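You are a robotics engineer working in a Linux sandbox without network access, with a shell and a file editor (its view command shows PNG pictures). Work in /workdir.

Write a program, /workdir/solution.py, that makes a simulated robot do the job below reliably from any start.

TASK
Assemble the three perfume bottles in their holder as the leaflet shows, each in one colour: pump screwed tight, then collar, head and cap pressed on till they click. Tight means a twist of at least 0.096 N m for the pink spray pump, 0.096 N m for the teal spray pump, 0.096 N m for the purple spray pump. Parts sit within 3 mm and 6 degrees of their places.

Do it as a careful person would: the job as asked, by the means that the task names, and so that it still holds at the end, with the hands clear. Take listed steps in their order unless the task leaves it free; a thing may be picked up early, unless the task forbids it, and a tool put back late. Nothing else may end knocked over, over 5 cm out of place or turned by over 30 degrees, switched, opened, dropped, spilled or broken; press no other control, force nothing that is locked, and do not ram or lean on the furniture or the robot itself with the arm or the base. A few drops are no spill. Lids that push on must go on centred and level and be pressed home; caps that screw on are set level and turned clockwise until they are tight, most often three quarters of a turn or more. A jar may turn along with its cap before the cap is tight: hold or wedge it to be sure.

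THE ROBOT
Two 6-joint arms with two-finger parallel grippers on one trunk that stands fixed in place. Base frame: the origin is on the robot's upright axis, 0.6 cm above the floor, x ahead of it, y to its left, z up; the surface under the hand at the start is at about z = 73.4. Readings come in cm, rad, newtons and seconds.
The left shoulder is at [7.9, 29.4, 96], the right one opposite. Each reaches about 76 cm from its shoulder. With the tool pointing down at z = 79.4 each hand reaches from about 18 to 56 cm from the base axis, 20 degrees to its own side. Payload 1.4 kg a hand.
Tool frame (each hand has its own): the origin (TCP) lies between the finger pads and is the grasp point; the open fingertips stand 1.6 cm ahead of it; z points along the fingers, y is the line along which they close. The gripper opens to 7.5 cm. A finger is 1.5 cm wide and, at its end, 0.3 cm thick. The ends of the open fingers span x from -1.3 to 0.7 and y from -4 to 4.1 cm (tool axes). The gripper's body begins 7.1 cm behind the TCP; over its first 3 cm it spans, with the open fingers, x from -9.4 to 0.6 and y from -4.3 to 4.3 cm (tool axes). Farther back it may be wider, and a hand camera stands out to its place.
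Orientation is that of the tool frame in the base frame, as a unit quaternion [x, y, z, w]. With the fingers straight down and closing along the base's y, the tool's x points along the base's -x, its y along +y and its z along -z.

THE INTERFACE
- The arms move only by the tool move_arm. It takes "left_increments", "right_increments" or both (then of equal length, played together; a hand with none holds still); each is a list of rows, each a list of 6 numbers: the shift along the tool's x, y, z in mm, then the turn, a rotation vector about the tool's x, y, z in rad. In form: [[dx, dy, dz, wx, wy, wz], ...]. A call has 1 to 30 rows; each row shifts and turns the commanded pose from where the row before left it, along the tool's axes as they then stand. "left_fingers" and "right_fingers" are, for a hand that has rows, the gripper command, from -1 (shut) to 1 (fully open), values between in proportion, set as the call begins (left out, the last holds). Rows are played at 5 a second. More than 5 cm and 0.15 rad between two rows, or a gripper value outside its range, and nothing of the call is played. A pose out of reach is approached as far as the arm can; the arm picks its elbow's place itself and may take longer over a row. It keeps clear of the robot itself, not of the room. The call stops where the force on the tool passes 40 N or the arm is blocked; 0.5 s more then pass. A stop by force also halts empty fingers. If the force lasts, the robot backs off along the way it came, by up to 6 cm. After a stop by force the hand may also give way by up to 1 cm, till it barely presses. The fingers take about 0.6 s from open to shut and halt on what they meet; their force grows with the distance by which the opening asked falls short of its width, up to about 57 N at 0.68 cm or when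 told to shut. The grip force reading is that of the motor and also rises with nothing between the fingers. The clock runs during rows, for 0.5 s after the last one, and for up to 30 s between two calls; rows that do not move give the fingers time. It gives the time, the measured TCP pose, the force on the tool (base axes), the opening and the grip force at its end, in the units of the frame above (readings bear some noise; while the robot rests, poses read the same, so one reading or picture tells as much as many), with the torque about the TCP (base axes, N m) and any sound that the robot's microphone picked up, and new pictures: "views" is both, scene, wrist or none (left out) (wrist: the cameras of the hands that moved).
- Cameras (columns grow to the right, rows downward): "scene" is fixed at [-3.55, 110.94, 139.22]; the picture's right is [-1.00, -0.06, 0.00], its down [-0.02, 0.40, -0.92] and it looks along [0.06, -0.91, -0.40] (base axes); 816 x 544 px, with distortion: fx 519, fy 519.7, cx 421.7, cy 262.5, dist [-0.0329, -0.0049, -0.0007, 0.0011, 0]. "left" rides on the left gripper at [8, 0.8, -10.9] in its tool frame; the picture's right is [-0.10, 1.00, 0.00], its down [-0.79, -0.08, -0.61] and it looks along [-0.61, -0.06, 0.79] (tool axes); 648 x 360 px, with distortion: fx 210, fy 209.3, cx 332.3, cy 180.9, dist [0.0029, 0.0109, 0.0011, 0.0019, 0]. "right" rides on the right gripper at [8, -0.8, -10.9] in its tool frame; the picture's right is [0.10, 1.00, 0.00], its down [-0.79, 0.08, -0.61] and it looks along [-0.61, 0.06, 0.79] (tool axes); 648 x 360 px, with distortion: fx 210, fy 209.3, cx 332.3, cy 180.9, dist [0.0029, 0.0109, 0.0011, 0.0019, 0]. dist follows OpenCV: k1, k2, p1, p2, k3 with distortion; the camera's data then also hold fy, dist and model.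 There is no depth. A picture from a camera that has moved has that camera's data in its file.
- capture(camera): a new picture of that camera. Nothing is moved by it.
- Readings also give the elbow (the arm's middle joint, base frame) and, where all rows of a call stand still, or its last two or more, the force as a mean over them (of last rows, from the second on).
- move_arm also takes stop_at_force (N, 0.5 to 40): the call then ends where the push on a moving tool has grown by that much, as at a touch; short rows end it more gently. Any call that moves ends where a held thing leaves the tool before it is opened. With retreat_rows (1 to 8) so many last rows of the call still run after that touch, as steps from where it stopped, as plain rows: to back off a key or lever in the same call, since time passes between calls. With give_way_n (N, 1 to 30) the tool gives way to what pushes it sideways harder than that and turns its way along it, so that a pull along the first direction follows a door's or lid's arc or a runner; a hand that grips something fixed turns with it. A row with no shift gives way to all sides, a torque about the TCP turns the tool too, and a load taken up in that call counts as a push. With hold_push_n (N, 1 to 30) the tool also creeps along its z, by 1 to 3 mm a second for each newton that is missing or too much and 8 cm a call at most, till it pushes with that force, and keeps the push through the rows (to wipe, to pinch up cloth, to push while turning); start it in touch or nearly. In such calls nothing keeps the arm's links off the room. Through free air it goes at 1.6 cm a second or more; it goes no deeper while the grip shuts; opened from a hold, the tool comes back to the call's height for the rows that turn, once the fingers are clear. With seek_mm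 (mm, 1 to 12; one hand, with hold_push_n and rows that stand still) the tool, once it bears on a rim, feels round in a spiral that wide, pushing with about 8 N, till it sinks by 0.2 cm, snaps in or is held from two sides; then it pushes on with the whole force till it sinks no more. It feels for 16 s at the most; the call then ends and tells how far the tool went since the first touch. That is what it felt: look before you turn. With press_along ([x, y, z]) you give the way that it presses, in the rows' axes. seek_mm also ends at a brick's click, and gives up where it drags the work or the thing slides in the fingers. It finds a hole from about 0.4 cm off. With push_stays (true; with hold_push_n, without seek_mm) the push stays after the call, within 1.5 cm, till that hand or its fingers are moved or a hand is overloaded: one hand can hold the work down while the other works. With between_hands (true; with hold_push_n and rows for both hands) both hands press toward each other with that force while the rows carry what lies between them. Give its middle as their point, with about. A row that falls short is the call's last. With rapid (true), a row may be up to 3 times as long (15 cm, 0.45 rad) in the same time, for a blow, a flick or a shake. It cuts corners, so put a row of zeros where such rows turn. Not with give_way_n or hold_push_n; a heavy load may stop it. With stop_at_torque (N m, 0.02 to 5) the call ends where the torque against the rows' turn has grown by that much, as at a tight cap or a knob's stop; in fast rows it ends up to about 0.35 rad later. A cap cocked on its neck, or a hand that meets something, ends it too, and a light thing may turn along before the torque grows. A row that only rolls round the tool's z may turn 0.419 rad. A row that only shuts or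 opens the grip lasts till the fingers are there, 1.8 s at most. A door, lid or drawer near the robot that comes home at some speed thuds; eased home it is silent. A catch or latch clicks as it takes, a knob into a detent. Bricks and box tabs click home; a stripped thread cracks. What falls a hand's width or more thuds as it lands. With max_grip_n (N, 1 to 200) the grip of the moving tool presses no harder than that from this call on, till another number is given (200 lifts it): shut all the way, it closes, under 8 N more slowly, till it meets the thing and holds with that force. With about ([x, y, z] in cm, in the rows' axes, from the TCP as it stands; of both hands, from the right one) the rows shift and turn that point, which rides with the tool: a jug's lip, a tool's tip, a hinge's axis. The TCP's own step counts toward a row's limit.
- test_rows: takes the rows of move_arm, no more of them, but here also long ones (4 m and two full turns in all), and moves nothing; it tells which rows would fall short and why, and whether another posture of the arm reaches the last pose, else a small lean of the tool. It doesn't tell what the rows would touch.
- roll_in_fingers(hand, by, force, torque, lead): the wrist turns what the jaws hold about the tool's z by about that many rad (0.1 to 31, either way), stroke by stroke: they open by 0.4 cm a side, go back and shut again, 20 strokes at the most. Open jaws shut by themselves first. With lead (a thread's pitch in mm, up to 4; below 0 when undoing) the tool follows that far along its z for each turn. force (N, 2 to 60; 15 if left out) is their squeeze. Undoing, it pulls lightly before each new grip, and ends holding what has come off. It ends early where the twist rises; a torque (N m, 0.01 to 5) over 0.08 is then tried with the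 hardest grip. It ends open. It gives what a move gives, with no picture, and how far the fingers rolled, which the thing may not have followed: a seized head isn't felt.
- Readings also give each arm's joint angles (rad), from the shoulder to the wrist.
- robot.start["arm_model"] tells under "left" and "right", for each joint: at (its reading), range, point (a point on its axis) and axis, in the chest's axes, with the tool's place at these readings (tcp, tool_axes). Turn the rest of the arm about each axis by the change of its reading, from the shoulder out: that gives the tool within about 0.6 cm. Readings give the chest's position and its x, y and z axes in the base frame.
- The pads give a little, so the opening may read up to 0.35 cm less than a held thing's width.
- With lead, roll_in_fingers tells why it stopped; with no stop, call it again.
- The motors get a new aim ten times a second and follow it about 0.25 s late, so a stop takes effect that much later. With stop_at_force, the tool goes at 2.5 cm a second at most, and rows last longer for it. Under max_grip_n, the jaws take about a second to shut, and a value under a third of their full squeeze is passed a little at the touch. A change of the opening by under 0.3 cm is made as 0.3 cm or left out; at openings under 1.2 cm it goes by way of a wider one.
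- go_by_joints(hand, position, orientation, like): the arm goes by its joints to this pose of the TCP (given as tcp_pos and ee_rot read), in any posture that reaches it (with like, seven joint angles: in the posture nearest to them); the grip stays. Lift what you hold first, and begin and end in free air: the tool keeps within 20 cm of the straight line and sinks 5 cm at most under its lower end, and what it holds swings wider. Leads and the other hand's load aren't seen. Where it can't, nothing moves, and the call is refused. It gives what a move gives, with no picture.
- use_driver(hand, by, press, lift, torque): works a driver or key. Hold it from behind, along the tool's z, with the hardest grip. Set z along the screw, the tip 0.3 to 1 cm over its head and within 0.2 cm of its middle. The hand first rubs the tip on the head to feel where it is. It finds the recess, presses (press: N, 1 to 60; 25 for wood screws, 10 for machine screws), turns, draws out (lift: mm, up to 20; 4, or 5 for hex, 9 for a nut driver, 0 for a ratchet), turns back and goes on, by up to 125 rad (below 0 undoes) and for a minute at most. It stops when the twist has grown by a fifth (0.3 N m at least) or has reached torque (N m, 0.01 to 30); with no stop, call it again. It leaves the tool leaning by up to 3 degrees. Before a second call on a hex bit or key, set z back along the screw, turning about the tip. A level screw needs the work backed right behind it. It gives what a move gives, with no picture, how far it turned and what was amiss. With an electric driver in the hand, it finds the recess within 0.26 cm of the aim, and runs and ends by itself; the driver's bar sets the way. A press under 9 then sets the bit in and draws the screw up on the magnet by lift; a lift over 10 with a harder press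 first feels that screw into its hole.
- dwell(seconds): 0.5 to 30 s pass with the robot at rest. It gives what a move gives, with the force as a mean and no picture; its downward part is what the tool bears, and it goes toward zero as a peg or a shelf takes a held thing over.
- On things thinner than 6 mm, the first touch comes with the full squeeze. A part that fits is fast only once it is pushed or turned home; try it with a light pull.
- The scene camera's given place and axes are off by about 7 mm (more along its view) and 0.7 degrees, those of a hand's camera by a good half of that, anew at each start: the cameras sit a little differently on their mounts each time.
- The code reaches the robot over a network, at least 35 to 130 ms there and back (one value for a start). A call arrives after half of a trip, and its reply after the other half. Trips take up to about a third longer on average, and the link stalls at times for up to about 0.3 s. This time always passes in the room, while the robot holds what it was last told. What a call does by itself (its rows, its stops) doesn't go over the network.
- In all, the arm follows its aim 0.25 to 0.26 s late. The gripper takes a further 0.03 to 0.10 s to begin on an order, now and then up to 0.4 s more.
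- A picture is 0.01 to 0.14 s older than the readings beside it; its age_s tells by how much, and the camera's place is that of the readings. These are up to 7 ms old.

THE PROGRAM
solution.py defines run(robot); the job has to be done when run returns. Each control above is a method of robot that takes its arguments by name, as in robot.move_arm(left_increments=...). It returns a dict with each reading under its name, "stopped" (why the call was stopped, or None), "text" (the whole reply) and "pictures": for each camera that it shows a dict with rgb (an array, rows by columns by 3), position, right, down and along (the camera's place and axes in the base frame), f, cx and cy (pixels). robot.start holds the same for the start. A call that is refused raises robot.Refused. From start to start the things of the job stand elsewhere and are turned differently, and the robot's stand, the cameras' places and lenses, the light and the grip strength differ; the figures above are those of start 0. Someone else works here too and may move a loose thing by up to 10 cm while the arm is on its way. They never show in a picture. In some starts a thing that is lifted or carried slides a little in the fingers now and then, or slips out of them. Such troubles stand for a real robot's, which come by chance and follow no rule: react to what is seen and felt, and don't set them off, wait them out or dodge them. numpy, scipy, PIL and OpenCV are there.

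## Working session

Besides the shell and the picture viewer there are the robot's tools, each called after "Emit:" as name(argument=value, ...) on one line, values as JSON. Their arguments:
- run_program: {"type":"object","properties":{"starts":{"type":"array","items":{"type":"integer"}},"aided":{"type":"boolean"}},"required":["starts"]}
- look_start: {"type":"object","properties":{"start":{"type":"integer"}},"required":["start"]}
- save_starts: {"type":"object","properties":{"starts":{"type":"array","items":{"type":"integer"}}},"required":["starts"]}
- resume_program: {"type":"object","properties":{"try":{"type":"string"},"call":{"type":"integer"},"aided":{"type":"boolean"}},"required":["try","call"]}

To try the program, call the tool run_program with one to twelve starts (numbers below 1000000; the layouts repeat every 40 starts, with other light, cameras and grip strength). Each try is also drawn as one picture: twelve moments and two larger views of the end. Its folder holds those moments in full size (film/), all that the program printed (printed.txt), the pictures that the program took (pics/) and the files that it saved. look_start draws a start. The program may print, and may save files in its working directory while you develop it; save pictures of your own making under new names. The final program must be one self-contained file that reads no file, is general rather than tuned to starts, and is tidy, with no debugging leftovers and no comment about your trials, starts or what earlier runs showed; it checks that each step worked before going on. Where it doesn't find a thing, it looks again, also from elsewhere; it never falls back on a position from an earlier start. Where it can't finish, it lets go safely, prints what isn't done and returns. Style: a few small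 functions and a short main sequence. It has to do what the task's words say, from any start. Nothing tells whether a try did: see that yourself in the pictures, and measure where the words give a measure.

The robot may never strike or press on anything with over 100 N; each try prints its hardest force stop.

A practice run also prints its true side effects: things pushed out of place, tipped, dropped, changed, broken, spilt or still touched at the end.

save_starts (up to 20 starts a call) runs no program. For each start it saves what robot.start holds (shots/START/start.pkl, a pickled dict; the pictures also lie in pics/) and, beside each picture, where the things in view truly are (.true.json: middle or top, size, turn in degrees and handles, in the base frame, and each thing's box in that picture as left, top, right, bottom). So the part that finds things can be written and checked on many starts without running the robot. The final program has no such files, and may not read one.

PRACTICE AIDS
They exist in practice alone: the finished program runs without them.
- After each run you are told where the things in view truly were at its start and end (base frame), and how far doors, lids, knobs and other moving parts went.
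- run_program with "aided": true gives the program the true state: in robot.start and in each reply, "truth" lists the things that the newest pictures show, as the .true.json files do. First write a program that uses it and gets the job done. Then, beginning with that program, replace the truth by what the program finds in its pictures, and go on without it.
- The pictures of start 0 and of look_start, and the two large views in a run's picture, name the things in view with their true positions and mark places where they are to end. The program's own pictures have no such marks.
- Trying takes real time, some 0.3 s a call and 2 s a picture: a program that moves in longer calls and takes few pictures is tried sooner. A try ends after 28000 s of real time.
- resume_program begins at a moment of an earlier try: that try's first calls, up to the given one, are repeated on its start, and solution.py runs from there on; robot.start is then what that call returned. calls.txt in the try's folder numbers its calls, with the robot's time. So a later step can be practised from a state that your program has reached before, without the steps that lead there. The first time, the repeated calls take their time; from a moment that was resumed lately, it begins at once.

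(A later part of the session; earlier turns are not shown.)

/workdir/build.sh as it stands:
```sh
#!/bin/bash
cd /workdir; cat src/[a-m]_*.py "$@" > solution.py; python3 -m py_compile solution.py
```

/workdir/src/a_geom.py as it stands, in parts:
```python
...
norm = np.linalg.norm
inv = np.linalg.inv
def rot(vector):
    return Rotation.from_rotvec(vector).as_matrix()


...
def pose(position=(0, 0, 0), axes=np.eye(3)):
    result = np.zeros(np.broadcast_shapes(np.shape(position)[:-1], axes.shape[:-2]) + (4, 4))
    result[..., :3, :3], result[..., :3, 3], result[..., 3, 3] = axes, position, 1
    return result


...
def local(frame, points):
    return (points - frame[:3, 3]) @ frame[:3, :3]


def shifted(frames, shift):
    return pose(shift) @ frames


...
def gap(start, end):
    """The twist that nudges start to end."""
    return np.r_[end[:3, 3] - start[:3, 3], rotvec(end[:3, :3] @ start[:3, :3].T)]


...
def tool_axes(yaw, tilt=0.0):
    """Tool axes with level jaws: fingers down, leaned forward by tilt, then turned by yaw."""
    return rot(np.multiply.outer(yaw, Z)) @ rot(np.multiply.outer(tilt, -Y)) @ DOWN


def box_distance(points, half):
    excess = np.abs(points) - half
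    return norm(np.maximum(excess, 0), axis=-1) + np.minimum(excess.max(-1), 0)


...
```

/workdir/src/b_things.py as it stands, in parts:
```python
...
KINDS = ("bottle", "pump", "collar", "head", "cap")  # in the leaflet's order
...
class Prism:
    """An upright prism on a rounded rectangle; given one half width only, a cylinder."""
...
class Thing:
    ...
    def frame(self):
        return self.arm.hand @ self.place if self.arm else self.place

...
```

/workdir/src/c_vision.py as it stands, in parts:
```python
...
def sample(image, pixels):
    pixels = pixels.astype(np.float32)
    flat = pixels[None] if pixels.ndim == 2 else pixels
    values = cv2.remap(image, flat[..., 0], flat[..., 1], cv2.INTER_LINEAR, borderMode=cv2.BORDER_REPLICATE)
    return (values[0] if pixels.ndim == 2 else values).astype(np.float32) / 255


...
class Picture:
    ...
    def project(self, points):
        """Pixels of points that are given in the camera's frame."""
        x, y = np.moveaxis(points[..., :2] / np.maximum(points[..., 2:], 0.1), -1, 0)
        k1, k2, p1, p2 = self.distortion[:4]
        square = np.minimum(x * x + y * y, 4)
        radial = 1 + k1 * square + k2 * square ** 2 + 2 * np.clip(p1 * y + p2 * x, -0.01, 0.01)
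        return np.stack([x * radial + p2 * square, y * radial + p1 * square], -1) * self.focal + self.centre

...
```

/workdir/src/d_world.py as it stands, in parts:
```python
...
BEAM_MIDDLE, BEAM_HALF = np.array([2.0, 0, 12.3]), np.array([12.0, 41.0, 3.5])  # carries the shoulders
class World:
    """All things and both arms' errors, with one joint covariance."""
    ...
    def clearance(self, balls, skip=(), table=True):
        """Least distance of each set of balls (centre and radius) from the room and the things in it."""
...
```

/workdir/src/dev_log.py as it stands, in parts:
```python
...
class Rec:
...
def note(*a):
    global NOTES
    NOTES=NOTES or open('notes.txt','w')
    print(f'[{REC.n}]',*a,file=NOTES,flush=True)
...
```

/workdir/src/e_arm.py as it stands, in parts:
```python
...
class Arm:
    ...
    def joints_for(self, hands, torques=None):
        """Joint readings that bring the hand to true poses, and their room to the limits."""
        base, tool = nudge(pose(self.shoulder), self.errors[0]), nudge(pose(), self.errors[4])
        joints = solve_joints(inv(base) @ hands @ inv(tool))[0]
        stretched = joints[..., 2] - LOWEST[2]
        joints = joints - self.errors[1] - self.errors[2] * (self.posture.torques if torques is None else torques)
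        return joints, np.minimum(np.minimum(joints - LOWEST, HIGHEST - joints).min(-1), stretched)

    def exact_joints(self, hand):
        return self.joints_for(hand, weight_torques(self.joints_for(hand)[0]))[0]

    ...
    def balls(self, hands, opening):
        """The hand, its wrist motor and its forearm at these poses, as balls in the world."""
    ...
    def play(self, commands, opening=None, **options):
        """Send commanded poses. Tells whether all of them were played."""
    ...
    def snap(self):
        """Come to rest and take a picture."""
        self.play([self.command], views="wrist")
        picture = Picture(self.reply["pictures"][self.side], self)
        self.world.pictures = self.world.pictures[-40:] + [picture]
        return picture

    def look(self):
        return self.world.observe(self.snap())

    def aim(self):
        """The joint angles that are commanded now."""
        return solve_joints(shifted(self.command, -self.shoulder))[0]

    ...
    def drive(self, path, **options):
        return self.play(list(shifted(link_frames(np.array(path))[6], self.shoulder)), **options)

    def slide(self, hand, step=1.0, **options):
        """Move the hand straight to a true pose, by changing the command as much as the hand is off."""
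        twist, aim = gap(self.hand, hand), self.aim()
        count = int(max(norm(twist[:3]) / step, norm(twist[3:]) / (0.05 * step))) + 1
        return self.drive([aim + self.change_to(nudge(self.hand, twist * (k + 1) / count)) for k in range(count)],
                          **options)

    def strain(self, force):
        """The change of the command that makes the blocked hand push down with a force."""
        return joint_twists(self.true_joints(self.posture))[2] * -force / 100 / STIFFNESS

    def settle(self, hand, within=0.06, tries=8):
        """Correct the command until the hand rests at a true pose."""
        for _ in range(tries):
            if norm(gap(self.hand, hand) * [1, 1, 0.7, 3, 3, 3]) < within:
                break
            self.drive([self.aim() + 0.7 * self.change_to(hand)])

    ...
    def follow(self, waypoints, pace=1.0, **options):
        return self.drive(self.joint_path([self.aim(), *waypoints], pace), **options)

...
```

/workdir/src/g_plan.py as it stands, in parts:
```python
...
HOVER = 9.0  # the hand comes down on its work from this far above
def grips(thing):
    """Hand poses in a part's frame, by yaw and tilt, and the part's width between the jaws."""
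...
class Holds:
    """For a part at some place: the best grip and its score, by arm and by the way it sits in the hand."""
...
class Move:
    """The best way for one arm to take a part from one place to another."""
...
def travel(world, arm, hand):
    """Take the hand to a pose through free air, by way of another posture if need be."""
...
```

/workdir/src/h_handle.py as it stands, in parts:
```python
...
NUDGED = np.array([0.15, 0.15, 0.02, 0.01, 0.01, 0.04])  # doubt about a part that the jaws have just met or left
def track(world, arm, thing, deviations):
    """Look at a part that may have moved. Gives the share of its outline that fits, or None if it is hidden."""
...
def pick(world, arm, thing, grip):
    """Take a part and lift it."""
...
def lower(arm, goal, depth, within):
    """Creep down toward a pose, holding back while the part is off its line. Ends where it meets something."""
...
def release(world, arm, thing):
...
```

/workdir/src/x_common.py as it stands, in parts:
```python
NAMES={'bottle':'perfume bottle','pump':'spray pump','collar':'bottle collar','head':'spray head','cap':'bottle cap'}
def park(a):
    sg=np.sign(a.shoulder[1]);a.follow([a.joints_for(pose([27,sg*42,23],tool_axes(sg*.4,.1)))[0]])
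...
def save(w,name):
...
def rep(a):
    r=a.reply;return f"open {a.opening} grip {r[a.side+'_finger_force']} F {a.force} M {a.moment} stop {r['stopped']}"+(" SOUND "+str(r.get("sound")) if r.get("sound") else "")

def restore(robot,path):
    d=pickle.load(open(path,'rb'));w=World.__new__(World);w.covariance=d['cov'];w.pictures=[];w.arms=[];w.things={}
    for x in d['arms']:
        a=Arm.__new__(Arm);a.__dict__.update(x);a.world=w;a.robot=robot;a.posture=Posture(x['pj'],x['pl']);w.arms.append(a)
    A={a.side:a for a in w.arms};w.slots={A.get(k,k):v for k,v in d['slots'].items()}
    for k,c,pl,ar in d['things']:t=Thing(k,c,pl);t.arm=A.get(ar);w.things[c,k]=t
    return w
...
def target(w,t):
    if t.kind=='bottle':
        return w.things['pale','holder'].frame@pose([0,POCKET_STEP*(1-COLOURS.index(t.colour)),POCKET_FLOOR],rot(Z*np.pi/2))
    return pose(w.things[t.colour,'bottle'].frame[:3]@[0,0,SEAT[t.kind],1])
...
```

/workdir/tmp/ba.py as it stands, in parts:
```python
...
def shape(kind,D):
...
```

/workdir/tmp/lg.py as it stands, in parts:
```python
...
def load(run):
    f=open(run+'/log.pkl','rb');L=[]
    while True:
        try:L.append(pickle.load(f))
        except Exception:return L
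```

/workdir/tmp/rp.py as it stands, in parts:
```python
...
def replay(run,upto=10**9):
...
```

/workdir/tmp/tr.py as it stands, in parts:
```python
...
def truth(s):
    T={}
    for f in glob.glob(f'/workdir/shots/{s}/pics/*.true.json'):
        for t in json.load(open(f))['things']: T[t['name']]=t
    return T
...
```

```bash
cd /workdir && cat > src/x_exp4.py <<'EOF'
def tru(t):
    x=REC.truth[t.colour+' '+NAMES[t.kind]];b=REC.truth[t.colour+' perfume bottle']
    return f"T {np.array(x['centre'][:2])-b['centre'][:2]} z {np.array(x['foot_top_z'])-b['foot_top_z'][0]} tilt {x['tilt']} btilt {b['tilt']}"
def extra(r):
    return {k:v for k,v in r.items() if not k.startswith(('left','right','chest','t','pictures')) and v}
def run(robot):
    global REC
    REC=robot=Rec(robot)
    w=restore(robot,'/workdir/runs/017_start2/w_104.pkl')
    t=w.things['pink','pump'];a=w.arms[0];b=w.things['pink','bottle']
    def at(yaw,h=0): return shifted(pose(t.frame[:3,3],rot(yaw*Z))@grips(t)[0,22],h*Z)
    y0=.5
    travel(w,a,at(y0,HOVER));a.look();a.slide(at(y0,4),2,opening=3.2);a.look();a.settle(at(y0,3),.15);a.slide(at(y0,.5));a.look()
    a.settle(at(y0),.06);a.look()
    a.play([a.command]*8,opening=0,max_grip_n=35)
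    base=a.aim()-a.exact_joints(at(y0))
    a.drive([base+a.exact_joints(at(y,-.05)) for y in np.linspace(y0,y0-1,10)]);note(a.moment)
    a.play([a.command]*3,opening=3.0)
    a.slide(shifted(a.hand,4*Z),1.5)
    del w.things['pink','pump'];b.prisms=[b.prisms[0],Prism(5.24,6.74,1.03)]
    track(w,a,b,NUDGED);a.slide(shifted(a.hand,5*Z),2.5);a.look();save(w,'tight')
    for k in KINDS[2:]:
        t=w.things['pink',k]
        S,T=Holds(w,t,t.frame),Holds(w,t,target(w,t),[b]);m=Move(w,S,T)
        a=m.arm;note('PLAN',t,m.score,a.side,'tilt',np.degrees(np.arctan2(m.grip[2,0],-m.grip[2,2])))
        for o in w.arms:
            if o is not a and abs(o.hand[1,3])<40:park(o)
        pick(w,a,t,m.grip);note(rep(a))
        tg=lambda:target(w,t)@m.spin
        goal=lambda z:shifted(tg()@inv(t.place),z*Z)
        travel(w,a,goal(HOVER));a.look()
        top={'collar':2.0,'head':1.2,'cap':3.5}[k]
        a.slide(goal(top+.5),2);a.look();a.settle(goal(top));a.look();a.settle(goal(top-.2));note('off',gap(a.hand,goal(0)),'inhand',gap(inv(m.grip),t.place));save(w,t)
        sl=lower(a,goal(0),-1,.05);a.look();note(gap(tg(),t.frame),a.force,tru(t))
        for F in range(6,34,3):
            a.drive([a.aim()+a.strain(3)]*3,views='wrist');note(F,gap(tg(),t.frame),a.force,tru(t),extra(a.reply))
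            if extra(a.reply):note(a.reply['text'][-100:]);break
        a.drive([a.posture.joints+sl]);a.look();release(w,a,t);note('final',gap(tg(),t.frame),tru(t));save(w,t)
        del w.things['pink',k]
        z=local(b.frame,t.frame[:3,3])[2];b.prisms+=[Prism(p.bottom+z,p.top+z,p.radius) for p in t.prisms]
EOF
./build.sh src/dev_log.py src/x_common.py src/x_exp4.py; tail -1 runs/017_start2/calls.txt
```

```text
630 745.5 s move_arm
```

Emit:
resume_program(try="017_start2", call=630, aided=true)

```text
start 2: the program ran to its end; ended at 1003 s after 262 calls; force stops 0; side effects: none; picture: runs/019_start2/film.png
truly, at the start (base frame, cm): pink perfume bottle middle [22.6, 12.3, 77.3], turned -91.0 degrees; teal perfume bottle middle [28.0, 37.2, 77.3], turned 146.0 degrees; purple perfume bottle middle [41.5, 36.4, 77.3], turned -109.0 degrees; pink spray pump middle [27.8, -4.5, 75.2], turned 5.0 degrees; pink bottle collar middle [19.5, -4.2, 75.0], turned 81.0 degrees; pink spray head middle [30.9, 29.3, 74.8], turned 42.0 degrees; pink bottle cap middle [39.2, 17.6, 76.0], turned -38.0 degrees; teal spray pump middle [24.1, -13.1, 75.2], turned -94.0 degrees; teal bottle collar middle [28.6, 6.4, 75.0], turned 91.0 degrees; teal spray head middle [22.4, 20.9, 74.8], turned -130.0 degrees; teal bottle cap middle [43.3, 7.0, 76.0], turned -157.0 degrees; purple spray pump middle [22.7, -26.8, 75.2], turned -49.0 degrees; purple bottle collar middle [43.0, -16.1, 75.0], turned 101.0 degrees; purple spray head middle [38.1, 25.5, 74.8], turned -20.0 degrees; purple bottle cap middle [43.0, 1.4, 76.0], turned -9.0 degrees; perfume bottles leaflet middle [62.0, -6.1, 87.4], turned -96.0 degrees
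truly, at the end (base frame, cm): pink perfume bottle middle [36.7, 9.3, 77.9], turned -93.0 degrees; teal perfume bottle middle [36.2, 0.9, 77.9], turned 87.0 degrees; purple perfume bottle middle [35.8, -7.6, 77.9], turned -93.0 degrees; pink bottle collar middle [36.7, 9.3, 80.8], turned 95.0 degrees; pink bottle cap middle [36.7, 9.3, 82.1], turned -47.0 degrees; teal spray pump middle [24.1, -13.1, 75.2], turned -94.0 degrees; teal bottle collar middle [28.6, 6.4, 75.0], turned 91.0 degrees; teal spray head middle [22.4, 20.9, 74.8], turned -130.0 degrees; teal bottle cap middle [43.3, 7.0, 76.0], turned -157.0 degrees; purple spray pump middle [22.7, -26.8, 75.2], turned -49.0 degrees; purple bottle collar middle [43.0, -16.1, 75.0], turned 101.0 degrees; purple spray head middle [38.1, 25.5, 74.8], turned -20.0 degrees; purple bottle cap middle [43.0, 1.4, 76.0], turned -9.0 degrees; perfume bottles leaflet middle [62.0, -6.1, 87.4], turned -96.0 degrees; pink blusher middle [26.6, -64.8, 74.6], turned -93.0 degrees; brown bronzer middle [34.6, -65.1, 74.6], turned -93.0 degrees
truly, parts that move: pink gift box lid flap turns from 90 (shut) to 0 (open) degrees: 0 at the start, 0 to 0 on the way, 0 at the end
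```

```bash
cd /workdir && cat $(ls -d runs/* | tail -1)/notes.txt
```

```text
[8] low {'pink bottle': 0.24}
[11] low {'pink bottle': 0.24}
[13] [-0.04  0.04  0.24]
[18] saved tight
[18] PLAN pink collar 5.8428598370234255 left tilt 29.999999999999996
[36] open 2.58 grip 26.4 F [ 0.1 -0.5 -1.1] M [ 0.   -0.01 -0.02] stop None
[52] off [ 0.02 -0.04 -1.77  0.   -0.   -0.  ] inhand [ 0.08 -0.01 -0.09 -0.   -0.    0.01]
[52] saved pink collar
[87] [-0.01 -0.06  0.19 -0.   -0.    0.  ] [1.2 0.2 2.4] T [0. 0.] z [5.3 7. ] tilt 0 btilt 0
[88] 6 [-0.03 -0.06  0.13 -0.   -0.    0.  ] [-0.2  0.8  3.3] T [-0.1  0. ] z [5.3 7. ] tilt 0 btilt 0 {}
[89] 9 [-0.02 -0.05  0.03 -0.   -0.    0.  ] [1.7 1.2 9.5] T [-0.1  0. ] z [5.3 7. ] tilt 0 btilt 0 {}
[90] 12 [-0.06 -0.05 -0.05 -0.   -0.    0.  ] [ 1.7 -0.1 10.9] T [-0.1  0. ] z [5.3 7. ] tilt 1 btilt 0 {}
[91] 15 [-0.06 -0.02 -0.1  -0.   -0.   -0.  ] [ 1.   0.6 13.4] T [-0.1  0. ] z [5.3 7. ] tilt 1 btilt 0 {}
[92] 18 [-0.02  0.07 -0.25  0.01 -0.01  0.  ] [ 1.4 -0.2 14.7] T [0. 0.] z [5.2 6.9] tilt 0 btilt 0 {'heard': 'snap'}
[92] 0.01, -0.0, 96.0]
chest axes: [[1.0, 0.0, 0.0002], [0.0, 1.0, 0.0], [-0.0002, 0.0, 1.0]]
heard: snap
[100] final [-0.03 -0.03  0.07 -0.01 -0.    0.01] T [0. 0.] z [5.2 6.9] tilt 0 btilt 0
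[100] saved pink collar
[100] PLAN pink head 6.97166608038096 left tilt -6.000000000000001
[118] open 1.31 grip 20.8 F [0.  0.9 0.1] M [ 0.   -0.01  0.02] stop None
[122] low {'pink bottle': 0.43}
[136] off [-0.01 -0.01 -1.02  0.    0.   -0.  ] inhand [-0.15  0.   -0.03  0.   -0.   -0.  ]
[136] saved pink head
[149] [ 0.04 -0.05  0.39  0.   -0.   -0.  ] [ 1.3 -0.5  4.5] T [ 0.1 -0.1] z [7.5 8.8] tilt 0 btilt 0
[150] 6 [ 0.02 -0.06  0.33  0.   -0.   -0.  ] [ 0.7 -1.1  5.8] T [ 0.1 -0.1] z [7.5 8.8] tilt 0 btilt 0 {}
[151] 9 [-0.02 -0.04  0.2   0.   -0.   -0.  ] [-0.3  0.3  7.9] T [0. 0.] z [7.4 8.7] tilt 0 btilt 0 {}
[152] 12 [-0.06 -0.03  0.08 -0.   -0.   -0.  ] [-0.7  0.5 10.1] T [0. 0.] z [7.3 8.6] tilt 0 btilt 0 {}
[153] 15 [-0.04 -0.04 -0.01 -0.   -0.   -0.  ] [ 0.  -1.  13.3] T [ 0.  -0.1] z [7.2 8.5] tilt 0 btilt 0 {}
[154] 18 [-0.07 -0.03 -0.3  -0.   -0.01 -0.  ] [-1.   1.4 15.6] T [0. 0.] z [7.  8.3] tilt 0 btilt 0 {'heard': 'snap'}
[154] 0.02, -0.0, 96.0]
chest axes: [[1.0, 0.0, 0.0002], [0.0, 1.0, 0.0], [-0.0002, 0.0, 1.0]]
heard: snap
[160] low {'pink bottle': 0.48}
[162] final [ 0.   -0.07 -0.15 -0.   -0.01  0.  ] T [0. 0.] z [7.  8.3] tilt 0 btilt 0
[162] saved pink head
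[162] PLAN pink cap 6.97064811953102 left tilt -6.000000000000001
[182] open 3.15 grip 21.0 F [ 0.3 -0.6 -0.3] M [ 0.05 -0.01  0.  ] stop None
[191] off [-0.02 -0.01 -3.24 -0.   -0.    0.  ] inhand [-0.02 -0.02 -0.13  0.   -0.01 -0.04]
[191] saved pink cap
[249] [ 0.02 -0.05  0.08 -0.01 -0.    0.  ] [ 1.9 -1.3  4.5] T [0.1 0. ] z [5.6 9.2] tilt 0 btilt 0
[250] 6 [ 0.01 -0.04  0.05 -0.01 -0.    0.  ] [0.6 0.4 6.1] T [0.1 0. ] z [5.6 9.2] tilt 0 btilt 0 {}
[251] 9 [ 0.01 -0.04 -0.01 -0.01 -0.    0.  ] [-0.1  0.2 10.3] T [0.1 0. ] z [5.6 9.2] tilt 0 btilt 0 {}
[252] 12 [-0.   -0.06 -0.05 -0.   -0.    0.  ] [-1.9  0.5 11.6] T [0. 0.] z [5.6 9.2] tilt 0 btilt 0 {}
[253] 15 [-0.01 -0.01 -0.09 -0.   -0.    0.  ] [-0.3  0.3 15.4] T [0. 0.] z [5.6 9.2] tilt 0 btilt 0 {}
[254] 18 [-0.02  0.02 -0.19 -0.   -0.    0.  ] [ 0.5 -0.7 17.2] T [0. 0.] z [5.5 9.1] tilt 0 btilt 0 {'heard': 'snap'}
[254] 0.02, -0.0, 96.0]
chest axes: [[1.0, 0.0, 0.0002], [0.0, 1.0, 0.0], [-0.0002, 0.0, 1.0]]
heard: snap
[258] low {'pink bottle': 0.48}
[262] low {'pink bottle': 0.49}
[262] final [ 0.05 -0.05 -0.08 -0.   -0.01  0.  ] T [0. 0.] z [5.5 9.1] tilt 0 btilt 0
[262] saved pink cap
```

```bash
cd /workdir && cat tmp/rp.py tmp/lg.py tmp/mont.py; cat tmp/t2.py; ls shots/2 shots/2/pics; python3 - <<'EOF'
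import json,glob,numpy as np
for s in range(40):
    T={}
    for f in glob.glob(f'shots/{s}/**/*.true.json',recursive=True):
        d=json.load(open(f))
        for t in (d if isinstance(d,list) else d.get('things',[])):T[t['name']]=t
    own=[t for n,t in T.items() if any(k in n for k in('perfume bottle','spray','bottle c')) and 'leaflet' not in n]
    oth=[t for n,t in T.items() if t not in own]
    o=[]
    for t in oth:
        c=np.array(t['centre']);d=min(np.hypot(*(c-p['centre'])[:2]) for p in own)
        if d<24 and 'leaflet' not in t['name'] or ('leaflet' in t['name'] and (c[0]<52 or 'perfume' in t['name'])):o.append(f"{t['name'][:14]} {c[0]:.0f},{c[1]:.0f}"+(f" d{d:.0f} h{t['size'][2]:.0f}" if 'leaflet' not in t['name'] else f" y{t['yaw']+90:.0f}"))
    print(s,len(own),'; '.join(o))
EOF
```

```text
import sys;sys.path[:0]=['/workdir','/workdir/tmp']
from lg import *;from mont import *;from solution import *
import types,time
np.set_printoptions(precision=2,suppress=True,linewidth=170)
NAMES={'bottle':'perfume bottle','pump':'spray pump','collar':'bottle collar','head':'spray head','cap':'bottle cap'}
def replay(run,upto=10**9):
    L=load(run)[:upto];w=World(types.SimpleNamespace(start=L[0][2]));T={};P=[]
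    for n,k,o in L:
        T.update({t['name']:t for t in o.get('truth') or []})
        if n=='start' or 'left_tcp_pos' not in o: continue
        for a in w.arms:
            if a.side+'_increments' in k:
                a.read(o)
                if a.side in o['pictures']: P.append(Picture(o['pictures'][a.side],a))
    for a in w.arms: a.calibrate_mount([p for p in P if p.arm is a][:8])
    w.pictures=P
    return w,P,T
def draw(w,p,sc=2):
    im=cv2.resize(p.rgb[...,::-1],None,fx=sc,fy=sc,interpolation=cv2.INTER_CUBIC);O=w.outlines(p)
    for o in O:
        if not len(o.points):continue
        v=o.in_sight(o.points,O)
        for q,k in zip(o.pixels,v):
            if abs(q).max()<2000: cv2.circle(im,tuple(np.round(((q+.5)*sc-.5)).astype(int).tolist()),1 if sc>2 else 0,(0,255,0) if k else (0,0,255),-1)
    return im
import pickle,glob
def load(run):
    f=open(run+'/log.pkl','rb');L=[]
    while True:
        try:L.append(pickle.load(f))
        except Exception:return L
import cv2,numpy as np,sys
def mont(files,cols,out,scale=1):
    ims=[cv2.imread(f) if isinstance(f,str) else f for f in files]
    ims=[cv2.resize(i,None,fx=scale,fy=scale,interpolation=cv2.INTER_CUBIC if scale>1 else cv2.INTER_AREA) for i in ims]
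    h=max(i.shape[0] for i in ims);w=max(i.shape[1] for i in ims)
    rows=(len(ims)+cols-1)//cols
    M=np.zeros((rows*h,cols*w,3),np.uint8)
    for k,i in enumerate(ims):
        M[(k//cols)*h:(k//cols)*h+i.shape[0],(k%cols)*w:(k%cols)*w+i.shape[1]]=i
    cv2.imwrite(out,M)
if __name__=='__main__':
    mont(sys.argv[4:],int(sys.argv[2]),sys.argv[1],float(sys.argv[3]))
from rp import *
ims=[]
for s in (0,4,11,29):
    w,P,T=replay(f'/workdir/runs/006_start{s}');t=time.time()
    find_fixtures(w,P)
    for k in ('bottle','cap','collar','pump','head'):
        l=f'{s} {k:7}'
        for c in COLOURS:
            R=find_part(w,P,k,c);tr=T.get(c+' '+NAMES[k])
            if not R: l+=' none';continue
            b=R[0][1];sec=[x for x,th in R if norm(th.middle-b.middle)>2]
            ctr=apply(b.frame,-.92*Z) if k=='pump' else b.middle
            l+=f' | n{len(R)} {R[0][0]:.2f} 2nd {sec[0] if sec else 0:.2f} {ctr[:2]-tr["centre"][:2] if tr else None}'
            if R[0][0]>.4:w.add(b,loose(b))
        print(l,f'{time.time()-t:.0f}')
    t=time.time();review(w,P);print('review',time.time()-t)
    A=[];B=[];S={}
    for p in P:
        for m,_ in w.matches(p,w.covariance,0,2): S.setdefault(m.thing.kind,[]).append(m.share)
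    print({k:round(float(np.mean(v)),2) for k,v in S.items()})
    for (c,k),b in w.things.items():
        tr=T.get(c+' '+NAMES.get(k,''))
        if tr: A.append(apply(b.frame,-.92*Z) if k=='pump' else b.middle);B.append(tr['centre'])
    A=np.array(A);B=np.array(B);A-=A.mean(0);B-=B.mean(0);R=Rotation.align_vectors(B,A)[0];print(np.abs(R.apply(A)-B).max(1),R.as_rotvec(),norm(A)/norm(B))
    ims.append(draw(w,P[4],3)[:600,300:1700])
mont(ims,2,'/workdir/tmp/a.png',.7)
shots/2:
pics
start.pkl

shots/2/pics:
000_left.json
000_left.png
000_left.true.json
000_right.json
000_right.png
000_right.true.json
000_scene.json
000_scene.png
000_scene.true.jsonTraceback (most recent call last):
  File "<stdin>", line 12, in <module>
KeyError: 'size'
```

```bash
cd /workdir && python3 - <<'EOF'
import json,glob,numpy as np
for s in range(40):
    T={}
    for f in glob.glob(f'shots/{s}/**/*.true.json',recursive=True):
        d=json.load(open(f))
        for t in (d if isinstance(d,list) else d.get('things',[])):T[t['name']]=t
    own=[t for n,t in T.items() if any(k in n for k in('perfume bottle','spray','bottle c')) and 'leaflet' not in n]
    oth=[t for n,t in T.items() if t not in own and 'size' in t]
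    o=[]
    for t in oth:
        c=np.array(t['centre']);d=min(np.hypot(*(c-p['centre'])[:2]) for p in own)
        if d<22 and 'leaflet' not in t['name'] or ('leaflet' in t['name'] and (c[0]<52 or 'perfume' in t['name'])):o.append(f"{t['name'][:12]} {c[0]:.0f},{c[1]:.0f}"+(f" d{d:.0f} h{t['size'][2]:.0f}" if 'leaflet' not in t['name'] else f" y{t['yaw']+90:.0f}"))
    print(s,'; '.join(o))
EOF
```

```text
0 
1 
2 perfume bott 62,-6 y-6
3 
4 
5 
6 
7 
8 
9 
10 
11 perfume bott 61,24 y11
12 
13 
14 
15 
16 
17 
18 
19 
20 
21 
22 
23 
24 
25 
26 perfume bott 63,-9 y-5
27 
28 
29 
30 
31 
32 
33 
34 
35 
36 
37 
38 
39 
```

View /workdir/shots/4/pics/000_scene.png

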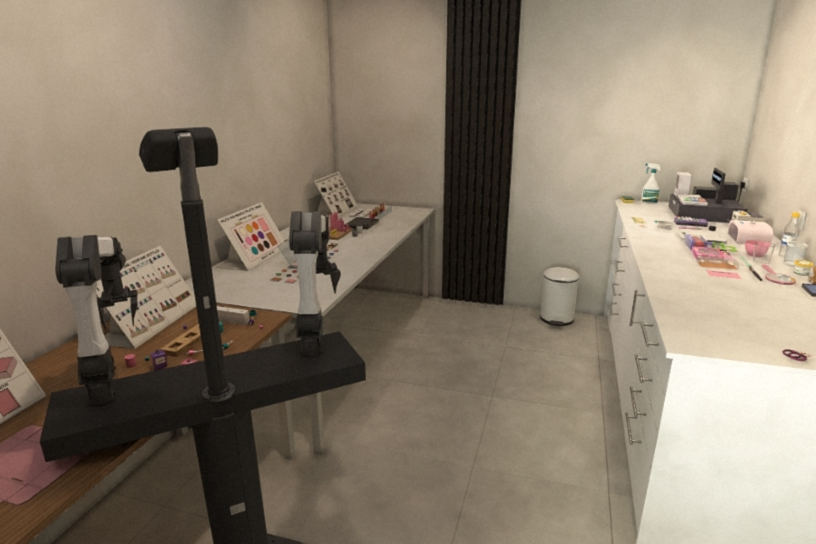

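```bash
cd /workdir && export OMP_NUM_THREADS=1 && cat > tmp/cov.py <<'EOF'
from rp import *
w,P,T=replay('/workdir/runs/006_start11')
xs,ys=np.arange(12,84,4),np.arange(56,-57,-4)
G=np.stack(np.meshgrid(xs,ys,[1.],indexing='ij'),-1)[:,:,0]
def cover(V):
    C=np.zeros(G.shape[:2])
    for a,sg,p in zip(w.arms,(1,-1),(P[0],P[-1])):
        for x,y,z,yaw,tilt in V:
            h=pose([x,sg*y,z],tool_axes(sg*yaw,tilt));q,room=a.joints_for(h);cl=w.clearance(a.balls(h[None],7.5))
            if sg>0:print((x,y,z,yaw,tilt),q,round(room,2),cl)
            cam=h@a.mount;s=local(cam,G);f=sample(p.free,p.project(s))*(s[...,2]>1)
            ray=G[...,None,:]+np.linspace(0,1,20)[:,None]*(cam[:3,3]-G)[...,None,:]
            f*=box_distance(ray-BEAM_MIDDLE,BEAM_HALF).min(-1)>0
            C+=f*np.minimum(1,(30/norm(s,axis=-1))**2)
    for r,x in zip(C[::-1],xs[::-1]):print(f'{x:3}',''.join(str(min(9,int(v+.5))) for v in r))
cover([(28,38,20,0,-.2),(27,22,20,-.3,-.25),(26,4,18,-.3,-.15),(33,6,19,-1.2,0),(38,10,18,0,0),(38,20,18,.8,0),(40,30,18,-1.2,0),(40,32,18,-.2,0)])
cover([(25,38,19,1.4,-.1),(26,24,19,1.5,0),(28,38,20,0,-.2),(27,22,20,-.3,-.25),(26,4,18,-.3,-.15),(29,8,19,-1.6,0),(38,10,18,0,0),(38,20,18,.8,0),(40,30,18,-1.2,0),(40,32,18,-.2,0)])
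EOF
python3 tmp/cov.py
```

```text
(28, 38, 20, 0, -0.2) [0.26 0.21 0.22 1.32 0.05 0.26] 0.22 [12.61]
(27, 22, 20, -0.3, -0.25) [-0.35  0.23  0.21  1.36 -0.01 -0.05] 0.18 [10.47]
(26, 4, 18, -0.3, -0.15) [-0.81  0.5  -0.12  1.3  -0.07 -0.51] 0.24 [9.29]
(33, 6, 19, -1.2, 0) [-0.78  0.51 -0.21  1.25  0.    0.42] 0.28 [14.33]
(38, 10, 18, 0, 0) [-0.5   0.58 -0.27  1.25  0.   -0.5 ] 0.29 [16.37]
(38, 20, 18, 0.8, 0) [-0.19  0.35  0.06  1.14  0.   -0.99] 0.4 [16.37]
(40, 30, 18, -1.2, 0) [-0.11  0.35  0.06  1.14  0.    1.09] 0.4 [16.37]
(40, 32, 18, -0.2, 0) [ 0.03  0.45 -0.08  1.18  0.    0.23] 0.36 [16.37]
 80 11111111101111111110011110111
 76 11111111101111111110011111111
 72 11111122112222221111111111111
 68 11122222112222222121122112111
 64 11122222222222322222222212111
 60 11232233223233433222233322111
 56 12223334323334443332233323211
 52 12234444334455665442344443211
 48 11235555556657675665555443211
 44 21234555667778777776655542221
 40 22233556678788788887656453222
 36 22234666779867777887756644222
 32 22223667887777886778876632222
 28 22233455575667887656655432222
 24 11223345544666666544554332221
 20 11223344345566665544344322111
 16 00122233334466666433333222111
 12 00000011233344544333210000000
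(25, 38, 19, 1.4, -0.1) [ 0.61 -0.06  0.52  1.17 -0.07 -0.79] 0.37 [6.33]
(26, 24, 19, 1.5, 0) [-0.08 -0.25  0.65  1.15  0.   -1.58] 0.39 [7.32]
(28, 38, 20, 0, -0.2) [0.26 0.21 0.22 1.32 0.05 0.26] 0.22 [12.61]
(27, 22, 20, -0.3, -0.25) [-0.35  0.23  0.21  1.36 -0.01 -0.05] 0.18 [10.47]
(26, 4, 18, -0.3, -0.15) [-0.81  0.5  -0.12  1.3  -0.07 -0.51] 0.24 [9.29]
(29, 8, 19, -1.6, 0) [-0.86  0.31  0.07  1.17  0.    0.74] 0.37 [10.3]
(38, 10, 18, 0, 0) [-0.5   0.58 -0.27  1.25  0.   -0.5 ] 0.29 [16.37]
(38, 20, 18, 0.8, 0) [-0.19  0.35  0.06  1.14  0.   -0.99] 0.4 [16.37]
(40, 30, 18, -1.2, 0) [-0.11  0.35  0.06  1.14  0.    1.09] 0.4 [16.37]
(40, 32, 18, -0.2, 0) [ 0.03  0.45 -0.08  1.18  0.    0.23] 0.36 [16.37]
 80 11111111111111111111111111111
 76 11121222111111111111111121111
 72 12122222212111111111122222111
 68 12123232222222221122222222121
 64 12233333322222322122233322221
 60 12233343333233333222344433221
 56 12234444423444444432344434221
 52 12235556434555565542455554221
 48 11235666655667676655666563211
 44 21245767766778877766766653221
 40 32244677778778787887767554222
 36 33446787989866766898878664333
 32 33344889999767876799898754333
 28 33344677688777887788776644333
 24 23444567667666666665676544332
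 20 12234466556566665565466443321
 16 00233454444455655554445332211
 12 11112222233334544433322221110
```

```bash
cd /workdir && cat > src/x_survey.py <<'EOF'
def run(robot):
    global REC
    REC=robot=Rec(robot)
    w=World(robot)
    for a in w.arms: park(a)
    for a,sg in zip(w.arms,(1,-1)):
        for x,y,z,yaw,tilt in[(25,38,19,1.4,-.1),(26,24,19,1.5,0),(28,38,20,0,-.2),(27,22,20,-.3,-.25),(26,4,18,-.3,-.15),(33,6,19,-1.2,0),(38,10,18,0,0),(38,20,18,.8,0),(40,30,18,-1.2,0),(40,32,18,-.2,0)]:
            a.follow([a.joints_for(pose([x,sg*y,z],tool_axes(sg*yaw,tilt)))[0]]);a.snap()
        park(a)
EOF
./build.sh src/dev_log.py src/x_common.py src/x_survey.py
```

```text
(no output)
```

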